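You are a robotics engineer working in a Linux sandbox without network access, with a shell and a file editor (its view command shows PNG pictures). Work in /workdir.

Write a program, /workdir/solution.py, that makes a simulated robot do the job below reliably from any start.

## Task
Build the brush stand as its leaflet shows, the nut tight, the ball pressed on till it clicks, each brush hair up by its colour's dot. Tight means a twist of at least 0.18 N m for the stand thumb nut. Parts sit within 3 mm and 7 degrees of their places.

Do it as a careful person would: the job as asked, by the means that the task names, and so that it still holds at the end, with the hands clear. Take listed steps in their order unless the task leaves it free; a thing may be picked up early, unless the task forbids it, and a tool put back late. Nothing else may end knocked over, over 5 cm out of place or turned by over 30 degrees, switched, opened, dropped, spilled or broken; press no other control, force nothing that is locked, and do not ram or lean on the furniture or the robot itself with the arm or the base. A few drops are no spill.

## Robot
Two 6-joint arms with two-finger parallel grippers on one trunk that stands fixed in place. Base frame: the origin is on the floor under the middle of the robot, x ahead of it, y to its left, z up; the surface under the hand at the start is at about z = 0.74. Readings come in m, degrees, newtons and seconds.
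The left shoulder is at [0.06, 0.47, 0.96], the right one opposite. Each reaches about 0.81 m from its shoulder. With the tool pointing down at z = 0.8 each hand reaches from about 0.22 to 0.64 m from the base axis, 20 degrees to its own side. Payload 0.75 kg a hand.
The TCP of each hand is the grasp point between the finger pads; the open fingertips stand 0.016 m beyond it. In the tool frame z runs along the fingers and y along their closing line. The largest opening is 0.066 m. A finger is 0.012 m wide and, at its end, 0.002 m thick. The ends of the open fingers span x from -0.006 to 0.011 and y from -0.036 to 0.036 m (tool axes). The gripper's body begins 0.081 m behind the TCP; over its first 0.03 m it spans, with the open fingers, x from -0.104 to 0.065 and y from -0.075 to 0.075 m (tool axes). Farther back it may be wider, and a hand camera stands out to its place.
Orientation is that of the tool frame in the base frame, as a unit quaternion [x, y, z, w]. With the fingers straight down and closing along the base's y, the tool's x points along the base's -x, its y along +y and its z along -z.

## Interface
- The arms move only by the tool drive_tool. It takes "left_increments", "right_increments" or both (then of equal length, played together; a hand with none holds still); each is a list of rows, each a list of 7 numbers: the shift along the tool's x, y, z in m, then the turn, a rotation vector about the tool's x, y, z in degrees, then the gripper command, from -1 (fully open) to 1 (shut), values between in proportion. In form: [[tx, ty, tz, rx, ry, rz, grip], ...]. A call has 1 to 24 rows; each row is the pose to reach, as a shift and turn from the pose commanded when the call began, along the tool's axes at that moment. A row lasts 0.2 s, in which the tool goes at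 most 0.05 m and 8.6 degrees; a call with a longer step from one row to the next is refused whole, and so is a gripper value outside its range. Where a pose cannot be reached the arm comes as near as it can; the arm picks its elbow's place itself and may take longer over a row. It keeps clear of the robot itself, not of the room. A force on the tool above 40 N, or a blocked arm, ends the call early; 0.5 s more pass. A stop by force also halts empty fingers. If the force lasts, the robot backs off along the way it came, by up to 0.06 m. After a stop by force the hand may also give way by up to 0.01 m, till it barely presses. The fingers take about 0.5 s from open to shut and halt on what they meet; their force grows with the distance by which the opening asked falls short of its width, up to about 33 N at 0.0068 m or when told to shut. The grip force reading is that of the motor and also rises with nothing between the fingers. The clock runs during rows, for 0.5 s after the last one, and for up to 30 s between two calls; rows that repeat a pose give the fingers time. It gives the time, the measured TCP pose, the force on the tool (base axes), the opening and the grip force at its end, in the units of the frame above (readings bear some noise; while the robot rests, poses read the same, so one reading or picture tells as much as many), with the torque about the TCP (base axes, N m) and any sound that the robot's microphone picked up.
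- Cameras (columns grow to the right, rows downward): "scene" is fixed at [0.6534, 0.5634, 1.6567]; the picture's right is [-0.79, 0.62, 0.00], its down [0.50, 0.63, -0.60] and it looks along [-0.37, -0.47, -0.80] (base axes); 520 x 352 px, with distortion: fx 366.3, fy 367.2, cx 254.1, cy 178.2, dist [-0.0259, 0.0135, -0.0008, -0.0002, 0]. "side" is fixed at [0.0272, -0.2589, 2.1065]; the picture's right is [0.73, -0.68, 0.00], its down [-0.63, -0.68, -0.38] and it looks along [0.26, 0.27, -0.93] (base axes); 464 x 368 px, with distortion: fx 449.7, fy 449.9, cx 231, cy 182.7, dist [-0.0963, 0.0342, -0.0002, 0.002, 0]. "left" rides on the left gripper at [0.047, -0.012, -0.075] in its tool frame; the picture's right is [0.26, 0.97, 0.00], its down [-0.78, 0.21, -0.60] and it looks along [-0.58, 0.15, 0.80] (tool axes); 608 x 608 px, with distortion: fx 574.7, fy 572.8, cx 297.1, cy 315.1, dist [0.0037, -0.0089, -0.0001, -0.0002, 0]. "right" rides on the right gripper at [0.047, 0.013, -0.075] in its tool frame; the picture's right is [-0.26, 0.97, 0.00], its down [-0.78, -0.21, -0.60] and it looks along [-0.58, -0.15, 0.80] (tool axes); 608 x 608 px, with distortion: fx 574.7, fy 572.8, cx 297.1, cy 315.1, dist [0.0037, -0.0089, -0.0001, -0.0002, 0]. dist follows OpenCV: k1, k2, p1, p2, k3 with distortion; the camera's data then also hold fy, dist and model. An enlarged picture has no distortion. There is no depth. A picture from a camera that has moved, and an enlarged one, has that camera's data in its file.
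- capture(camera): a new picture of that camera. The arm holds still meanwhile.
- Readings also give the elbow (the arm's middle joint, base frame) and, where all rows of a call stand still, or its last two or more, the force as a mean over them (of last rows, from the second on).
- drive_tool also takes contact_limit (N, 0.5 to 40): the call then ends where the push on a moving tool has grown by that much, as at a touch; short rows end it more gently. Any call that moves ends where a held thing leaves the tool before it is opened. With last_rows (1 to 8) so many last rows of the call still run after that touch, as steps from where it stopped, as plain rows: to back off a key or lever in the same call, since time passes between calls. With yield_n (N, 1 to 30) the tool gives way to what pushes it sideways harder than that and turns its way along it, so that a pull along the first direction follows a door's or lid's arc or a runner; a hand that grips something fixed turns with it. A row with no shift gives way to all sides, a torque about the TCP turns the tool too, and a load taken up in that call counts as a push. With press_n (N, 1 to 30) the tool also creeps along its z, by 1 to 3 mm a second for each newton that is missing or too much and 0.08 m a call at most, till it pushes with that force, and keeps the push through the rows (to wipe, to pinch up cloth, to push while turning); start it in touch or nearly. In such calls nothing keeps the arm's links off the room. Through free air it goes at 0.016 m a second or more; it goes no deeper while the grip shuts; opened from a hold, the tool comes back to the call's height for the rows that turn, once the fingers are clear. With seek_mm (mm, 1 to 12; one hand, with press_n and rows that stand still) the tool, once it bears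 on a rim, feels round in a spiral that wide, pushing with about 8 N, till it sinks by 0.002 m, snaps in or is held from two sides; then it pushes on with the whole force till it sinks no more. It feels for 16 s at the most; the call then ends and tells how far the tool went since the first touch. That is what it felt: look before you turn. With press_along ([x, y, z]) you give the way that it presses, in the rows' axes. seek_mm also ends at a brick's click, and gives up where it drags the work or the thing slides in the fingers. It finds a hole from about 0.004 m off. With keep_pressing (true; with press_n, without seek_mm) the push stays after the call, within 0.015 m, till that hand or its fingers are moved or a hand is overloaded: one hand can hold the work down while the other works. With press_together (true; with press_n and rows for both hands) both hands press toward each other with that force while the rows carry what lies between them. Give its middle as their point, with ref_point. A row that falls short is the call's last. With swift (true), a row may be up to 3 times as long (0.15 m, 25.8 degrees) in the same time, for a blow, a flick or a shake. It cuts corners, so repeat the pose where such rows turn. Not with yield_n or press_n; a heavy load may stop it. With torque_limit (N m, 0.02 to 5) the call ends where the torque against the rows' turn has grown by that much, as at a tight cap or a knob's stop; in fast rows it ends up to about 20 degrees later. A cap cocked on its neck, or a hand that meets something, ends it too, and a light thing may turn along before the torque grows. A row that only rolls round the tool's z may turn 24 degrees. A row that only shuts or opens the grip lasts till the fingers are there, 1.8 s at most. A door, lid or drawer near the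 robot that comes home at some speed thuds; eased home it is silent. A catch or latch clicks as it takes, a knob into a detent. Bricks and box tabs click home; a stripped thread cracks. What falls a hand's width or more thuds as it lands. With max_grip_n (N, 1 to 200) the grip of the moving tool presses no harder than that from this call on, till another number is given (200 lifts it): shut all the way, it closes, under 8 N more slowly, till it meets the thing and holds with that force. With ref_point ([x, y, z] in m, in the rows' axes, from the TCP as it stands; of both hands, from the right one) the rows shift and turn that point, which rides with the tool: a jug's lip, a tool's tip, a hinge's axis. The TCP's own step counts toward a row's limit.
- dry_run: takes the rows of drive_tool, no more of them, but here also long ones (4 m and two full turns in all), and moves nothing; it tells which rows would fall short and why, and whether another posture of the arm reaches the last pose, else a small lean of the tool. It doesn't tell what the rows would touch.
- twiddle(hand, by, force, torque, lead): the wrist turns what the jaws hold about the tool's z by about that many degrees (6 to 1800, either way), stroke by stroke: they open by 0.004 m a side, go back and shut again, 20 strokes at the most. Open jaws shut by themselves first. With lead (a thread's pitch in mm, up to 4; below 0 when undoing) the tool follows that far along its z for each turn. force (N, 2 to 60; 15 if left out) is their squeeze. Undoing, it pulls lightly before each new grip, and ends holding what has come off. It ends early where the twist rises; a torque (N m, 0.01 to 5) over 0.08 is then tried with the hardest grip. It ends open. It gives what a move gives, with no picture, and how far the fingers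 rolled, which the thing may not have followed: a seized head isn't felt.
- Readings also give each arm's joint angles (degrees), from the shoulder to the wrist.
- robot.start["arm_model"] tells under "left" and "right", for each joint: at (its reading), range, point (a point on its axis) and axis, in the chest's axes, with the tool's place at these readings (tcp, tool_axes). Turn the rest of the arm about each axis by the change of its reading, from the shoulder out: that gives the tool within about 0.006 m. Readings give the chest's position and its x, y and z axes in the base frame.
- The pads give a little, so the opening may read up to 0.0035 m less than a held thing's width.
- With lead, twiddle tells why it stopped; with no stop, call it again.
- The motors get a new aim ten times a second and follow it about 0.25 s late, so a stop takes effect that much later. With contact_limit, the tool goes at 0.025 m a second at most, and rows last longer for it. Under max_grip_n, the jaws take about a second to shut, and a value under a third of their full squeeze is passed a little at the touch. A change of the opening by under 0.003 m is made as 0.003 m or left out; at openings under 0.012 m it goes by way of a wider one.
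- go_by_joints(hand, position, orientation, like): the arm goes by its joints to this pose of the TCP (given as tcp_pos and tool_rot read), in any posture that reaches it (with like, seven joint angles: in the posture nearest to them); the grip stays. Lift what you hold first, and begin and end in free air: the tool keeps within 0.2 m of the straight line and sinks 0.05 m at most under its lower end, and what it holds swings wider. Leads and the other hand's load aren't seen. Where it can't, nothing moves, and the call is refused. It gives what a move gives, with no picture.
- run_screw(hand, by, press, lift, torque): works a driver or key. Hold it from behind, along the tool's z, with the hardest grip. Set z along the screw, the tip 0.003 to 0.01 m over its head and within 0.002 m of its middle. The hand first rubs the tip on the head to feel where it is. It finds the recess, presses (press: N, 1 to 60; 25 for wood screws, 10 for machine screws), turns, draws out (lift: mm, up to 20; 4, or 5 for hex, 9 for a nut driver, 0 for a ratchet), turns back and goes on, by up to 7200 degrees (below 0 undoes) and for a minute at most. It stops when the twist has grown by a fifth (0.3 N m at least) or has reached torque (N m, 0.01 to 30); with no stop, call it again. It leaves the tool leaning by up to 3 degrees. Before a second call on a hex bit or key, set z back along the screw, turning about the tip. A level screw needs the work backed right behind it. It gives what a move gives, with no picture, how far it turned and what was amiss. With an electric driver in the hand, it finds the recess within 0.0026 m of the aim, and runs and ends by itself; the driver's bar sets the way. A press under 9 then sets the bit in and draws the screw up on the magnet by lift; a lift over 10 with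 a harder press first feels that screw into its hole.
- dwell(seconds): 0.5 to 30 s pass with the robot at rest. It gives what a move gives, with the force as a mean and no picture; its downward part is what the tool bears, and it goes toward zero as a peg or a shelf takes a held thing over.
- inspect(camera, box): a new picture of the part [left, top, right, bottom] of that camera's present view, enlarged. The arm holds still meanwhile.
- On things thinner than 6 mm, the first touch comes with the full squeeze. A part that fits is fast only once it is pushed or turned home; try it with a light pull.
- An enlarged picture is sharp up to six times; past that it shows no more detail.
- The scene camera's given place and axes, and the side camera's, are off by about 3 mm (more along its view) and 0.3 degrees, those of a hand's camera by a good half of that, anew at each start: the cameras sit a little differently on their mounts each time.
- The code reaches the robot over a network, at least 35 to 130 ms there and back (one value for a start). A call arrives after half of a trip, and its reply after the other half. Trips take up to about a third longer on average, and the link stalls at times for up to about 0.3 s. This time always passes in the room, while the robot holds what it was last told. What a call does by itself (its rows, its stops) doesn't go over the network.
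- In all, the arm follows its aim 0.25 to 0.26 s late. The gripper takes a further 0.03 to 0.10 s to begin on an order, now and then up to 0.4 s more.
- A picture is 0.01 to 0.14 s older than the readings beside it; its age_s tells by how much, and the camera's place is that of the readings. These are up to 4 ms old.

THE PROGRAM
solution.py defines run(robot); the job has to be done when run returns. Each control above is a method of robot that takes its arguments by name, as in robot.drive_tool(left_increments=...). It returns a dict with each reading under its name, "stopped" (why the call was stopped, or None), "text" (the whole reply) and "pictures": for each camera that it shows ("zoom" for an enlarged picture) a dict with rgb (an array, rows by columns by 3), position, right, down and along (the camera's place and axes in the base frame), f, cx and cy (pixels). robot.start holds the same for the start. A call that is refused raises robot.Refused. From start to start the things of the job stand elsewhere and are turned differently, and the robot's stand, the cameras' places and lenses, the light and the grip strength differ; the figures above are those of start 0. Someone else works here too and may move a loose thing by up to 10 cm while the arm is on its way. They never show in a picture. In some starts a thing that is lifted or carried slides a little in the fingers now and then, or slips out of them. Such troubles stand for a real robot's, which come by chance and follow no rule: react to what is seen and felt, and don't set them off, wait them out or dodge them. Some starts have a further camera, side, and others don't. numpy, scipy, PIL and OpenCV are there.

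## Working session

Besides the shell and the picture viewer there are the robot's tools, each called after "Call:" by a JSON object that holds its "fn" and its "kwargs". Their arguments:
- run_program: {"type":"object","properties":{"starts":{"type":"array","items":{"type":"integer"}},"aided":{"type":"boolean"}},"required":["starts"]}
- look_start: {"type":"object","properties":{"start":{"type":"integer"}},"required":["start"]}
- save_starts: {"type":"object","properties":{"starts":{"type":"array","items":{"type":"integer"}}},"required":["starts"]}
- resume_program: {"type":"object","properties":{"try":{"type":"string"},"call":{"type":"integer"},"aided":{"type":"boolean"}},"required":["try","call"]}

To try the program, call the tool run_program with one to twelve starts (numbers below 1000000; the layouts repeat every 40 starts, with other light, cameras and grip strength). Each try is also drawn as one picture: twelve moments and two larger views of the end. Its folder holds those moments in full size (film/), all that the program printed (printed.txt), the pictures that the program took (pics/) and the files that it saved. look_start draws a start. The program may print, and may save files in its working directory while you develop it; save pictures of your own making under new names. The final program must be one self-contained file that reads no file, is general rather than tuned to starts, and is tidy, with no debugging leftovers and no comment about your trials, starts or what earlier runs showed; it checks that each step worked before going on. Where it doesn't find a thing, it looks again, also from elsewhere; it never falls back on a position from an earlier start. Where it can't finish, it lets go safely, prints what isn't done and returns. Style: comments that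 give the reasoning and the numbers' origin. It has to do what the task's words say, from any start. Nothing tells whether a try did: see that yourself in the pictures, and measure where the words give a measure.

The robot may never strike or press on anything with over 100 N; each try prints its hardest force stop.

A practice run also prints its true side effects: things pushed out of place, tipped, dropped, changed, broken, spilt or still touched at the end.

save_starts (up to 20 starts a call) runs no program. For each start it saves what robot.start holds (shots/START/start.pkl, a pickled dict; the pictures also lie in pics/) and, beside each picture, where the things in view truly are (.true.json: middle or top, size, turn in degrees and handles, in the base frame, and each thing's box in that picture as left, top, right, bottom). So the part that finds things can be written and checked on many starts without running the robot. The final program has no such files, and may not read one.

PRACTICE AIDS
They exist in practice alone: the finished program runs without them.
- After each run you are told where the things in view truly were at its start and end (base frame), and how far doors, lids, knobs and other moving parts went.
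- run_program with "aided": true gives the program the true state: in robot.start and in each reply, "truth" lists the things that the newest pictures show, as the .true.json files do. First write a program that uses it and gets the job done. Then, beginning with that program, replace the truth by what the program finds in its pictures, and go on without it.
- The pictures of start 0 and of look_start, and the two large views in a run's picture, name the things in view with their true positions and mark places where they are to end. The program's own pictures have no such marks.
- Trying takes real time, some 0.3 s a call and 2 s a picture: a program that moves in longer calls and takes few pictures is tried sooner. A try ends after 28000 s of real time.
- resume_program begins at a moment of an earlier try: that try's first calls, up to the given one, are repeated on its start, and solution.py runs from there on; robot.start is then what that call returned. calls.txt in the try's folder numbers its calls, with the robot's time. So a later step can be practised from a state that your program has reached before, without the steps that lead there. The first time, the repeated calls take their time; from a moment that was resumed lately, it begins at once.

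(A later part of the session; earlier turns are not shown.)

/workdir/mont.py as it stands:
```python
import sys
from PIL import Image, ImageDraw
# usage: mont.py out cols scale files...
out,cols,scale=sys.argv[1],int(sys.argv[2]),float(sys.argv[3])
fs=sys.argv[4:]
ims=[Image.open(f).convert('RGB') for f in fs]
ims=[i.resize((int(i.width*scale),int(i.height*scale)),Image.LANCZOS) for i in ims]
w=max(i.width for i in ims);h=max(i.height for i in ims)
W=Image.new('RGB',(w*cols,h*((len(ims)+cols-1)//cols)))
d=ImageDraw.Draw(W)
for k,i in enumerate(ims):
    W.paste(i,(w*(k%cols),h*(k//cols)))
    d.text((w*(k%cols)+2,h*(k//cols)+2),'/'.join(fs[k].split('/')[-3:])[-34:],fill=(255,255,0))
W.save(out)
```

```bash
cd /workdir && cat dev/t_dbg.py dev/rp.py dev/off.py dev/p1.py dev/full.py mkd.sh last.sh dev/t_log.py dev/t_truth.py
```

```text
_N=[0]
def show(v,shape,fr,text='',others=()):
    im=v.rgb.copy()
    for c in cv2.findContours(v.free,1,1)[0]: cv2.polylines(im,[c],True,(0,160,255),1)
    if shape is not None and fr is not None:
        P,px,n=v.outline(shape,fr,others)
        if len(px):
            o,c=edge_offsets(v,px,n,2)
            for u,oo,cc in zip(px,o,c): cv2.circle(im,(int(u[0]*16),int(u[1]*16)),28,(0,255,0) if cc>0 and abs(oo)<1 else (255,0,255),-1,cv2.LINE_AA,4)
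    text='%d %s'%(v.call,text)
    cv2.putText(im,text,(8,30),0,1,(0,0,0),5);cv2.putText(im,text,(8,30),0,1,(255,255,0),2)
    cv2.imwrite('dbg_%04d_%s.jpg'%(v.call,text.split()[1]),cv2.resize(im,(608,608))[...,::-1],[1,80])
def state(job):
    return dict(n=Log.n,foot=job.foot.frame,job={k:getattr(job,k) for k in('board','tight','clicked','foot_doubtful')},fix=[(t.name,t.shape.half*2,t.frame,t.close,t.paint) for t in job.fixtures],
        parts=[dict(frame=p.frame,fitted=p.fitted,close=p.close,doubtful=p.doubtful) for p in job.parts],
        arms=[dict({k:getattr(a,k) for k in('errors','mount','mount_doubt','gains','grip','in_hand','command','aim','trend','command_known','heard_snap','joints','reported','opening')},load=a.load and job.parts.index(a.load)) for a in job.arms])
def set_state(job,st):
    job.foot.frame=st['foot']; job.fixtures=[Thing(n,Block(s),f,c,p) for n,s,f,c,p in st['fix']]; job.__dict__.update(st['job'])
    for p,s in zip(job.parts,st['parts']): p.__dict__.update(s)
    for a,s in zip(job.arms,st['arms']):
        a.__dict__.update(s); a.set_errors(a.errors); a.load=None if s['load'] is None else job.parts[s['load']]
def restore(robot,run,n):
    """the job as it was on entering the first traced method at call n of that run"""
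    log=pickle.load(open('/workdir/runs/%s/log.pkl'%run,'rb'))
    robot.start=dict(robot.start,**{k:log[0][2][k] for k in('chest position','arm_model')}); 
    robot.start['pictures']={c:dict(p,rgb=np.zeros((608,608,3),np.uint8)) for c,p in log[0][2]['pictures'].items()}
    robot.log[0]=('start',{},robot.strip(robot.start))
    job=Job(robot); set_state(job,[l[1]['state'] for l in log if l[0]=='note' and l[1].get('state',{}).get('n')==n][0]); return job
_F=[]; _fit=Fit.__init__
def _f(s,shape,guess,views,doubt,others=(),**k): _fit(s,shape,guess,views,doubt,others,**k); s.args=(shape,views,others); _F.append(s)
Fit.__init__=_f
_view=View.__init__
def _v(s,p,a): _view(s,p,a); s.call=Log.n
View.__init__=_v
_T={}
def vs_truth(job,p,frame):
    for l in job.robot.log[-12:]:
        for t in l[2].get('truth') or (): _T[t['name']]=t
    t=[t for k,t in _T.items() if p.name.replace(' brush','-handled') in k]; f=_T.get('brush stand foot')
    if frame is None: return 'None'
    own='lean %.0f'%(between(frame[:3,2],Z)/DEG)+(' yaw %.1f'%(wrap(heading(frame[:,0]),90*DEG)/DEG) if p.keyed else '')
    if not t or not f: return own+' at %s'%((apply(frame,p.shape.middle)-job.foot.frame[:3,3])*1e3).round().astype(int).tolist()
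    o=(job.foot.frame[:3,3]-f['centre'])*(1,1,0)
    return 'err %s %s/T%s'%(((apply(frame,p.shape.middle)-o-t[0]['centre'])*1e3).round(1).tolist(),own,t[0]['tilt'])+(',%.0f'%wrap(t[0]['yaw'],90) if p.keyed else '')
def trace(cls,name,after=None,note=True):
    old=getattr(cls,name)
    def new(s,*a,**k):
        if note: s.robot.note(name=name,args=[getattr(x,'name',None) or getattr(getattr(x,'part',None),'name',None) or getattr(x,'side',None) or ([v.call for v in x] if isinstance(x,list) and isinstance(x[0],View) else None) for x in a],state=state(s))
        _F.clear(); t=time.process_time(); n=Log.n; before=[x.in_hand for x in getattr(s,'arms',())]
        try: r=old(s,*a,**k)
        except Trouble as e:
            if not hasattr(e,'told'):
                e.told=1; say('TROUBLE in',name,':',e,[round(f.support,2) for f in _F[-3:]])
                if _F and name in('measure','watch','stand_shift'):
                    f=max(_F,key=lambda f:f.hits); [show(v,f.args[0],f.frame,'BAD '+name,f.args[2]) for v in f.args[1]]
            raise
        if after: after(s,r,*a,**k,cpu=time.process_time()-t,n=Log.n-n,before=before)
        return r
    setattr(cls,name,new)
def _the(frame): return [f for f in _F if f.frame is frame][-1]
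def _m(s,r,part,views,reach,**k):
    f=_the(part.frame); say('  measure %.2f/%d'%(f.support,f.count),vs_truth(s,part,f.frame),'h %.1f'%((f.frame-s.place_of(part))[2,3]*1e3)); [show(v,part.shape,f.frame,'measure %.2f'%f.support,f.args[2]) for v in views[-1-(views[0].arm is not views[-1].arm):]]
def _w(s,r,arm,views,before,**k):
    f=_the(arm.load.frame); d=difference(arm.in_hand,before[s.arms.index(arm)])
    say('  watch %.2f/%d'%(f.support,f.count),'SLID' if f is not _F[0] else '',(d[:3]*1e3).round(1),(d[3:]/DEG).round(1),vs_truth(s,arm.load,f.frame)); [show(v,arm.load.shape,f.frame,'watch %.2f'%f.support,f.args[2]) for v in views]
def _s(s,r,view,**k): f=_F[-1]; say('  stand %.2f/%d'%(f.support,f.count),(r*1e3).round(1))
def _c(s,r,part,cpu,n,**k):
    if n: f=_F[-1] if not r else _the(part.frame); say(' confirm',part.name,r,'%.2f'%f.support,vs_truth(s,part,f.frame),'cpu %.0f'%cpu); [show(v,part.shape,f.frame,'confirm',f.args[2]) for v in f.args[1]]
def _p(s,r,part,cpu,**k):
    a,b=r; say('PLAN',part.name,a.arm.side,'slant',a.slant,'shallow'*a.shallow,'strain %.1f %.1f crowd %.1f %.1f'%(a.strain,b.strain,a.crowding,b.crowding),'' if norm((b.frame-s.place_of(part))[:2,3])<.005 else 'HALT %s lean %.0f'%(b.frame[:2,3].round(3),between(b.frame[:3,2],Z)/DEG),'cpu %.0f'%cpu)
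def _find(s,r,parts,views,*a,cpu,**k): say('FIND cpu %.0f'%cpu,'missing',[p.name for p in parts if p.frame is None],[(p.name,vs_truth(s,p,p.frame)) for p in parts if len(parts)==1])
trace(Job,'measure',_m); trace(Job,'watch',_w); trace(Job,'stand_shift',_s); trace(Job,'confirm',_c); trace(Job,'plan',_p); trace(Job,'find',_find)
trace(Job,'pick',lambda s,r,st,**k: say('  picked %.1f'%(st.arm.opening*1e3),[l[2][st.arm.side+'_finger_force'] for l in s.robot.log[-1:]]))
trace(Job,'lower',lambda s,r,arm,h,n,**k: say('  lower',r,n,'calls','%.1f'%(((arm.tool@arm.in_hand)[2,3]-h)*1e3),(difference(arm.tool@arm.in_hand,s.place_of(arm.load))[:2]*1e3).round(1)))
trace(Job,'stroke',lambda s,r,*a,**k: say('  stroke %.2f'%r),False)
trace(Arm,'home_in',lambda s,r,g,t,n,**k: say('  home_in',n//2,(difference(g,s.tool@s.in_hand)[:3]*1e3).round(1)),False)
trace(Arm,'wiggle',lambda s,r,*a,**k: say('  wiggle'),False)
trace(Arm,'travel',None,False)
trace(Job,'locate_stand',lambda s,r,**k: say(' locate_stand %.2f'%_F[-1].support,s.foot.frame[:2,3]*1e3))
trace(Job,'survey',lambda s,r,**k: say('survey',s.foot.frame[:2,3]*1e3))
trace(Job,'measure_holes',lambda s,r,**k: say('holes',[vs_truth(s,p,p.frame) for p in(s.sockets,s.guide)],'%.1f'%(heading(s.foot.frame[:,0])/DEG)))
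for _n in('fit','tighten','true_up','press_ball','recover','take_stock'): trace(Job,_n,lambda s,r,*a,_n=_n,**k: say('DONE',_n,*[p.name for p in a]))
for _n in('place','approach','locate','hover','let_go','post_watcher','stance_at'): trace(Job,_n)
"""offline replay: R=Replay('033_start54'); job,args=R.at('find',170); R.view(call)"""
from all import *
import off
exec('def state'+open('/workdir/dev/t_dbg.py').read().split('def state')[1].split('def restore')[0],off.__dict__); set_state=off.set_state
class Replay:
    def __init__(s,run):
        S,s.log=shots('/workdir/runs/'+run); s.S={x['call']:x for x in S}; s.job=Job(Fake(s.log))
        s.notes=[l[1] for l in s.log if l[0]=='note' and 'state' in l[1]]
    def view(s,c):
        x=s.S[c]; A=s.job.arms[x['cam']=='right']; keep=dict(A.__dict__); A.read(x['read']); v=View(dict(x['pic'],rgb=rgb(x)),A); A.__dict__.update(keep); v.call=c; v.truth=x['truth']; return v
    def load(s,k):
        set_state(s.job,k['state']); N={p.name:p for p in s.job.parts}; N.update({a.side:a for a in s.job.arms})
        return s.job,[[s.view(c) for c in a] if isinstance(a,list) else N.get(a) for a in k['args']]
    def at(s,name,n): return s.load([k for k in s.notes if k['name']==name and k['state']['n']<=n][-1])
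    def views(s,a,b): return [s.view(c) for c in s.S if a<=c<=b]
"""offline helpers: load(*src files) into this namespace; shots(run)"""
import sys,pickle,glob,os,json,time
def load(*names):
    for n in names: exec(compile(open('/workdir/'+n).read(),n,'exec'),globals())
load('src/a_geometry.py','src/b_kinematics.py')
np.set_printoptions(precision=4,suppress=True,linewidth=190)
def shots(d):
    log=pickle.load(open(d+'/log.pkl','rb'))
    files=sorted((f for f in glob.glob(d+'/pics/*.png') if not os.path.basename(f).startswith('000_')),key=lambda f:int(os.path.basename(f).split('_')[0]))
    out=[];last=log[0][2];i=0;notes={}
    for n,k,r in log:
        if n=='note': notes=dict(notes,**k)
        elif n in('capture','inspect'):
            pic=dict(list(r['pictures'].values())[0]); pic['file']=files[i] if i<len(files) else None; i+=1
            out.append(dict(pic=pic,cam=k['camera'],read=last,truth=r.get('truth'),notes=notes,zoom=n=='inspect',call=r.get('call')))
        elif 'time_s' in r: last=r
    return out,log
def rgb(s): return cv2.imread(s['pic']['file'])[...,::-1].copy()
def sheet(ims,cols,out='/tmp/m1.png',size=None):
    if size: ims=[cv2.resize(i,(size,size*i.shape[0]//i.shape[1]),interpolation=cv2.INTER_AREA) for i in ims]
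    ims=list(ims)+[0*ims[0]]*(-len(ims)%cols)
    cv2.imwrite(out,np.vstack([np.hstack(ims[i:i+cols]) for i in range(0,len(ims),cols)])[...,::-1])
class Fake:
    def __init__(s,log): s.start=log[0][2]
    def note(s,**k): pass
def say(*a): print(*a)
def views_of(d):
    S,log=shots(d); arms={k:Arm(Fake(log),k,lambda:[]) for k in('left','right')}; V=[]
    for s in S:
        if s['cam'] not in arms or not s['pic']['file']: continue
        A=arms[s['cam']]; A.read(s['read']); v=View(dict(s['pic'],rgb=rgb(s)),A); v.shot=s; V.append(v)
    return V,arms,log
def draw(v,items,text='',others=()):
    im=v.rgb.copy()
    for c in cv2.findContours(v.free,1,1)[0]: cv2.polylines(im,[c],True,(0,160,255),1)
    for shape,fr in items:
        P,px,n=v.outline(shape,fr,others)
        if len(px)==0: continue
        o,c=edge_offsets(v,px,n,2)
        for u,oo,cc in zip(px,o,c): cv2.circle(im,(int(u[0]*16),int(u[1]*16)),20,(0,255,0) if cc>0 and abs(oo)<1 else (255,0,255),-1,cv2.LINE_AA,4)
    cv2.putText(im,text,(8,26),0,.8,(0,0,0),4);cv2.putText(im,text,(8,26),0,.8,(255,255,0),2)
    return im
from all import *
import off; off.load('dev/t_truth.py'); from off import *
def world(n):
    st=pickle.load(open(f'/workdir/shots/{n}/start.pkl','rb')); T={}
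    for f in glob.glob(f'/workdir/shots/{n}/pics/*.true.json'):
        j=json.load(open(f)); j=j if isinstance(j,list) else j.get('things',j)
        for t in j: T[t['name']]=t
    t=T['brush stand foot']; foot=Thing('foot',foot_shape(),pose(about_z((t['yaw']+90)*DEG),(*t['centre'][:2],MAT)),True)
    P=stack_parts()+brush_parts()
    for p in P:
        t=[t for k,t in T.items() if p.name.replace(' brush','-handled') in k]
        if t: p.frame=true_frame(p,t[0],0)
    board=foot.frame@pose(position=(-.03,0,0))
    for c,h in zip('yellow white red purple blue orange black green'.split(),rack_holes(board)): P[8+COLOURS.index(c)].frame=pose(position=h)
    fx=furniture()+board_fixtures(board)+true_fixtures(foot.frame)[-1:]
    class R: start=st
    arms=[Arm(R,s,lambda:[foot,*fx,*[p for p in P if p.frame is not None]]) for s in('left','right')]
    arms[0].other,arms[1].other=arms[::-1]
    return arms,foot,P
if __name__=='__main__':
  for n in sys.argv[1:]:
    arms,foot,P=world(n); out=[]; t0=time.time()
    for p in P[:8]: p.frame=foot.frame@p.seat
    todo=sorted(P[8:],key=lambda b:-norm((foot.frame@b.seat)[:3,3]-arms[1].shoulder))
    while todo:
        for b in todo:
            r=best_move(stances(arms,b,[b.frame],b.slants),stances(arms,b,[shifted(foot.frame@b.seat,b.drop*Z)],b.slants))
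            if r: break
        else: out.append('STUCK '+' '.join(b.name[:3] for b in todo)); break
        todo.remove(b); b.frame=foot.frame@b.seat; out.append('%s:%s%d/%.0f/%.0f'%(b.name[:3],r[0].arm.side[0],r[0].slant,max(s.strain for s in r),max(s.crowding for s in r)))
    print(n,'%.2f'%norm((foot.frame[:3,3]-arms[1].shoulder)[:2]),'%.0fs'%(time.time()-t0),*out,flush=True)
def main(robot):
    job=Job(robot); job.build(); say('UNDONE',job.undone()); print(len(job.undone()),'undone')
#!/bin/bash
cd /workdir; ./mk.sh src/[a-y]_*.py dev/t_log.py dev/t_truth.py dev/t_dbg.py "$@"
#!/bin/bash
# newest run folders
n=$(ls /workdir/runs | cut -d_ -f1 | sort -n | tail -1); ls -d /workdir/runs/${n}_*
import time, pickle
_OUT=[]
def say(*a):
    s=' '.join(np.array2string(np.asarray(x),precision=2,suppress_small=True,max_line_width=200) if isinstance(x,np.ndarray) else ('%.4g'%x if isinstance(x,float) else str(x)) for x in a)
    _OUT.append('[%d] '%Log.n+s)
class Log:
    n=0
    def __init__(s, robot):
        s.r=robot; s.log=[]; s.start=robot.start; s.Refused=robot.Refused
        s.log.append(('start',{},s.strip(robot.start)))
    def strip(s,r):
        r=dict(r); r['pictures']={c:{k:v for k,v in p.items() if k!='rgb'} for c,p in r.get('pictures',{}).items()}; r['call']=Log.n
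        return r
    def __getattr__(s,n):
        def f(**k):
            Log.n+=1
            t=time.time()
            try: r=getattr(s.r,n)(**k)
            except s.Refused as e: Log.n-=1; say('REFUSED',n,e,np.array(k.get('like',0)).round()); raise
            rr=s.strip(r); rr['real']=time.time()-t; s.log.append((n,k,rr))
            if r.get('stopped'): say('STOPPED',n,r['stopped'])
            return r
        return f
    def note(s,**k): s.log.append(('note',k,{}))
    def save(s):
        pickle.dump(s.log,open('log.pkl','wb')); open('out.txt','w').write('\n'.join(_OUT)+'\n')
def truth(robot,name):
    return [t for t in robot.start['truth'] if name in t['name']][0]
def run(robot):
    robot=Log(robot)
    try: main(robot)
    finally: robot.save()
def true_frame(part, t, off):
    """rough frame from a truth entry"""
    R=about_z(t['yaw']*DEG)
    if t['tilt']>60 and 'sleeve' in part.name: R=about_y(math.pi/2)
    return pose(R,np.array(t['centre'])+off)@pose(position=-part.shape.middle)
def true_fixtures(foot):
    def blk(n,s,p,close=False): return Thing(n,Block(s),foot@pose(position=p),close)
    return [Thing('table',Block((1,1.6,.1)),pose(position=(.7,0,TABLE-.05)),True),blk('mat',(.32,.8,.024),(-.035,0,-.012),True),
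      blk('rest',(.032,.007,.008),(-.14,.045,.004)),blk('rack',(.03,.21,.035),(0,-.256,.0175)),blk('rack',(.03,.21,.035),(-.088,-.256,.0175)),
      Thing('leaflet',Block((.02,.5,.4)),foot@pose(about_y(35*DEG),(.17,0,-.012))@pose(position=(.01,0,.2)))]
```

```bash
cd /workdir && cat dev/all.py dev/ed.py; ls runs | tail -15; grep -v "home_in\|stroke\|wiggle" runs/035_start42/out.txt | cut -c1-170 | tail -60
```

```text
import off,glob
off.load(*sorted(f[9:] for f in glob.glob('/workdir/src/[c-y]_*.py')))
from off import *
def calibrated(d):
    V,arms,log=views_of(d); e,foot=pickle.load(open(d+'/cal.pkl','rb'))
    for k in arms: arms[k].set_errors(e[k]); arms[k].mount_doubt=2*MM
    for v in V: v.relocate()
    return V,arms,log,foot
def sub(f,a,b,n=1):
    f=P(f); s=open(f).read(); assert s.count(a)>=1,(f,a); open(f,'w').write(s.replace(a,b) if n==0 else s.replace(a,b,n))
def cut(f,a,b,new):
    f=P(f); s=open(f).read(); i=s.index(a); j=s.index(b,i+1) if b else len(s); open(f,'w').write(s[:i]+new+s[j:])
def P(f):
    import glob
    return glob.glob('/workdir/src/%s_*.py'%f)[0] if len(f)==1 else '/workdir/'+f
029_start54
029_start66
029_start71
030_start3
031_start3
032_start3
033_start3
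033_start42
033_start54
034_start3
035_start3
035_start42
035_start54
036_start11
036_start3
[324]   picked 21.8 [27.9]
[326]   watch 0.64/91  [-1.3 -0.2 -0.5] [-0.  -1.3 -0.1] err [-1.4, 0.4, 0.2] lean 1/T179
[326]   stand 0.77/57 [-0.  0. -0.]
[333]   watch 0.64/91  [-0.2  0.   0.3] [-0.  -0.1  0.1] err [-0.8, 0.3, -0.4] lean 0/T178
[333]   stand 0.93/48 [-0. -0. -0.]
[344]   lower True 11 calls -0.1 [-0.  -0.4]
[347]   measure 0.68/95 err [0.4, -0.5, -0.5] lean 0/T180 h -0.5
[347] DONE fit long sleeve
[355]  confirm guide disc True 0.60 err [-5.1, 1.4, -0.1] lean 0 yaw -4.0/T0,-5 cpu 2
[355] PLAN guide disc left slant 25  strain 0.2 0.0 crowd 0.0 0.0  cpu 0
[359]   measure 0.71/293 err [-5.2, 1.6, -0.1] lean 0 yaw -4.3/T0,-5 h -101.1
[362]   measure 0.68/552 err [-5.2, 1.6, -0.0] lean 0 yaw -4.4/T0,-5 h -101.0
[365]   picked 23.5 [26.5]
[367]   watch 0.56/189  [-0.9  0.1  0.2] [-0.   0.2  0.1] err [-0.2, -0.6, -0.2] lean 0 yaw 0.6/T0,0
[367]   stand 0.00/0 [0. 0. 0.]
[374]   watch 0.57/188  [ 0.1 -0.1 -0.5] [ 0. -0. -0.] err [-0.6, -0.0, 0.6] lean 0 yaw 0.6/T0,0
[374]   stand 0.00/0 [0. 0. 0.]
[381]   lower True 7 calls 0.4 [ 0.1 -0.4]
[384]   measure 0.63/266 err [-0.9, -0.4, -0.0] lean 0 yaw 1.8/T0,0 h -0.0
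[384] DONE fit guide disc
[392]  confirm washer True 0.68 err [-1.4, -2.4, 0.4] lean 0/T0 cpu 1
[392] PLAN washer left slant 10  strain 0.1 0.0 crowd 0.0 0.0  cpu 0
[395]   measure 0.93/91 err [-1.5, -2.5, 0.0] lean 0/T0 h -111.5
[398]   measure 0.93/180 err [-1.4, -2.5, -0.2] lean 0/T0 h -111.7
[401]   picked 20.7 [27.1]
[403]   watch 0.89/56  [-0.4 -0.3 -0.5] [ 0.   0.5 -0.1] err [-1.2, -0.2, 0.6] lean 1/T0
[403]   stand 0.69/256 [-0.3 -0.2 -0. ]
[410]   watch 0.92/55  [ 0.1  0.1 -0.1] [ 0.1 -0.1 -0.1] err [-1.4, -0.2, 0.2] lean 0/T1
[410]   stand 0.63/224 [-0.2 -0.3  0.1]
[414]   lower True 4 calls -0.8 [-0.4 -1.1]
[417]   measure 0.90/78 err [-0.5, 0.4, 0.8] lean 0/T0 h 0.3
[417] DONE fit washer
[425]  confirm thumb nut True 0.30 err [3.2, -0.7, -2.5] lean 1/T0 cpu 3
[425] PLAN thumb nut left slant 18 shallow strain 0.1 0.0 crowd 0.0 0.0  cpu 3
[428]   measure 0.90/136 err [0.1, -2.5, -0.2] lean 0/T0 h -122.2
[431]   measure 0.91/275 err [-0.2, -2.4, 0.0] lean 0/T0 h -122.0
[435]   picked 24.6 [27.2]
[436] STOPPED drive_tool stopped in row 5 (left hand): the held thing left the tool; the commanded pose is now the measured one
[436] TROUBLE in travel : stopped in row 5 (left hand): the held thing left the tool; the commanded pose is now the measured one []
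[440] DONE recover
[449]  confirm thumb nut False 0.13 err [19.6, -36.1, 14.1] lean 90/T180 cpu 4
[459] FIND cpu 2 missing [] [('thumb nut', 'err [1.1, -2.7, -2.4] lean 16/T180')]
[467]  confirm thumb nut True 0.27 err [-0.9, -2.3, -2.6] lean 180/T180 cpu 3
[467] TROUBLE in plan : no grip reaches the thumb nut []
[469] DONE recover
[495] FIND cpu 6 missing [] []
[495] DONE take_stock
[503]  confirm thumb nut True 0.51 err [-1.0, -2.6, -4.0] lean 0/T180 cpu 3
[503] TROUBLE in plan : no grip reaches the thumb nut []
[505] DONE recover
[512]  confirm thumb nut True 0.37 err [-0.6, -2.0, -3.7] lean 0/T180 cpu 3
[512] TROUBLE in plan : no grip reaches the thumb nut []
[514] DONE recover
[522]  confirm thumb nut True 0.49 err [-0.8, -2.2, -4.0] lean 0/T180 cpu 3
[522] TROUBLE in plan : no grip reaches the thumb nut []
[524] DONE recover
[532]  confirm thumb nut True 0.52 err [-0.5, -1.9, -4.1] lean 0/T180 cpu 3
[532] TROUBLE in plan : no grip reaches the thumb nut []
[534] DONE recover
[534] UNDONE ['the thumb nut is not in its place', 'the ball is not in its place', 'the white brush is not in its place', 'the black brush is not in its place', 'the purp
```

View /workdir/start0/pics/000_scene.png

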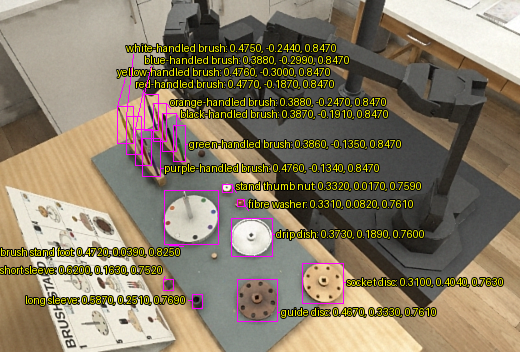

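```bash
cd /workdir && ls runs/035_start42/dbg_04[2-9]*confirm* runs/035_start42/dbg_05[01]*confirm*; python mont.py /tmp/m1.png 3 0.7 $(ls runs/035_start42/dbg_04[2-9]*confirm* runs/035_start42/dbg_050[0-3]*confirm*)
```

```text
runs/035_start42/dbg_0420_confirm.jpg
runs/035_start42/dbg_0423_confirm.jpg
runs/035_start42/dbg_0425_confirm.jpg
runs/035_start42/dbg_0444_confirm.jpg
runs/035_start42/dbg_0446_confirm.jpg
runs/035_start42/dbg_0449_confirm.jpg
runs/035_start42/dbg_0461_confirm.jpg
runs/035_start42/dbg_0464_confirm.jpg
runs/035_start42/dbg_0467_confirm.jpg
runs/035_start42/dbg_0497_confirm.jpg
runs/035_start42/dbg_0500_confirm.jpg
runs/035_start42/dbg_0503_confirm.jpg
runs/035_start42/dbg_0507_confirm.jpg
runs/035_start42/dbg_0510_confirm.jpg
runs/035_start42/dbg_0512_confirm.jpg
runs/035_start42/dbg_0516_confirm.jpg
runs/035_start42/dbg_0519_confirm.jpg
```

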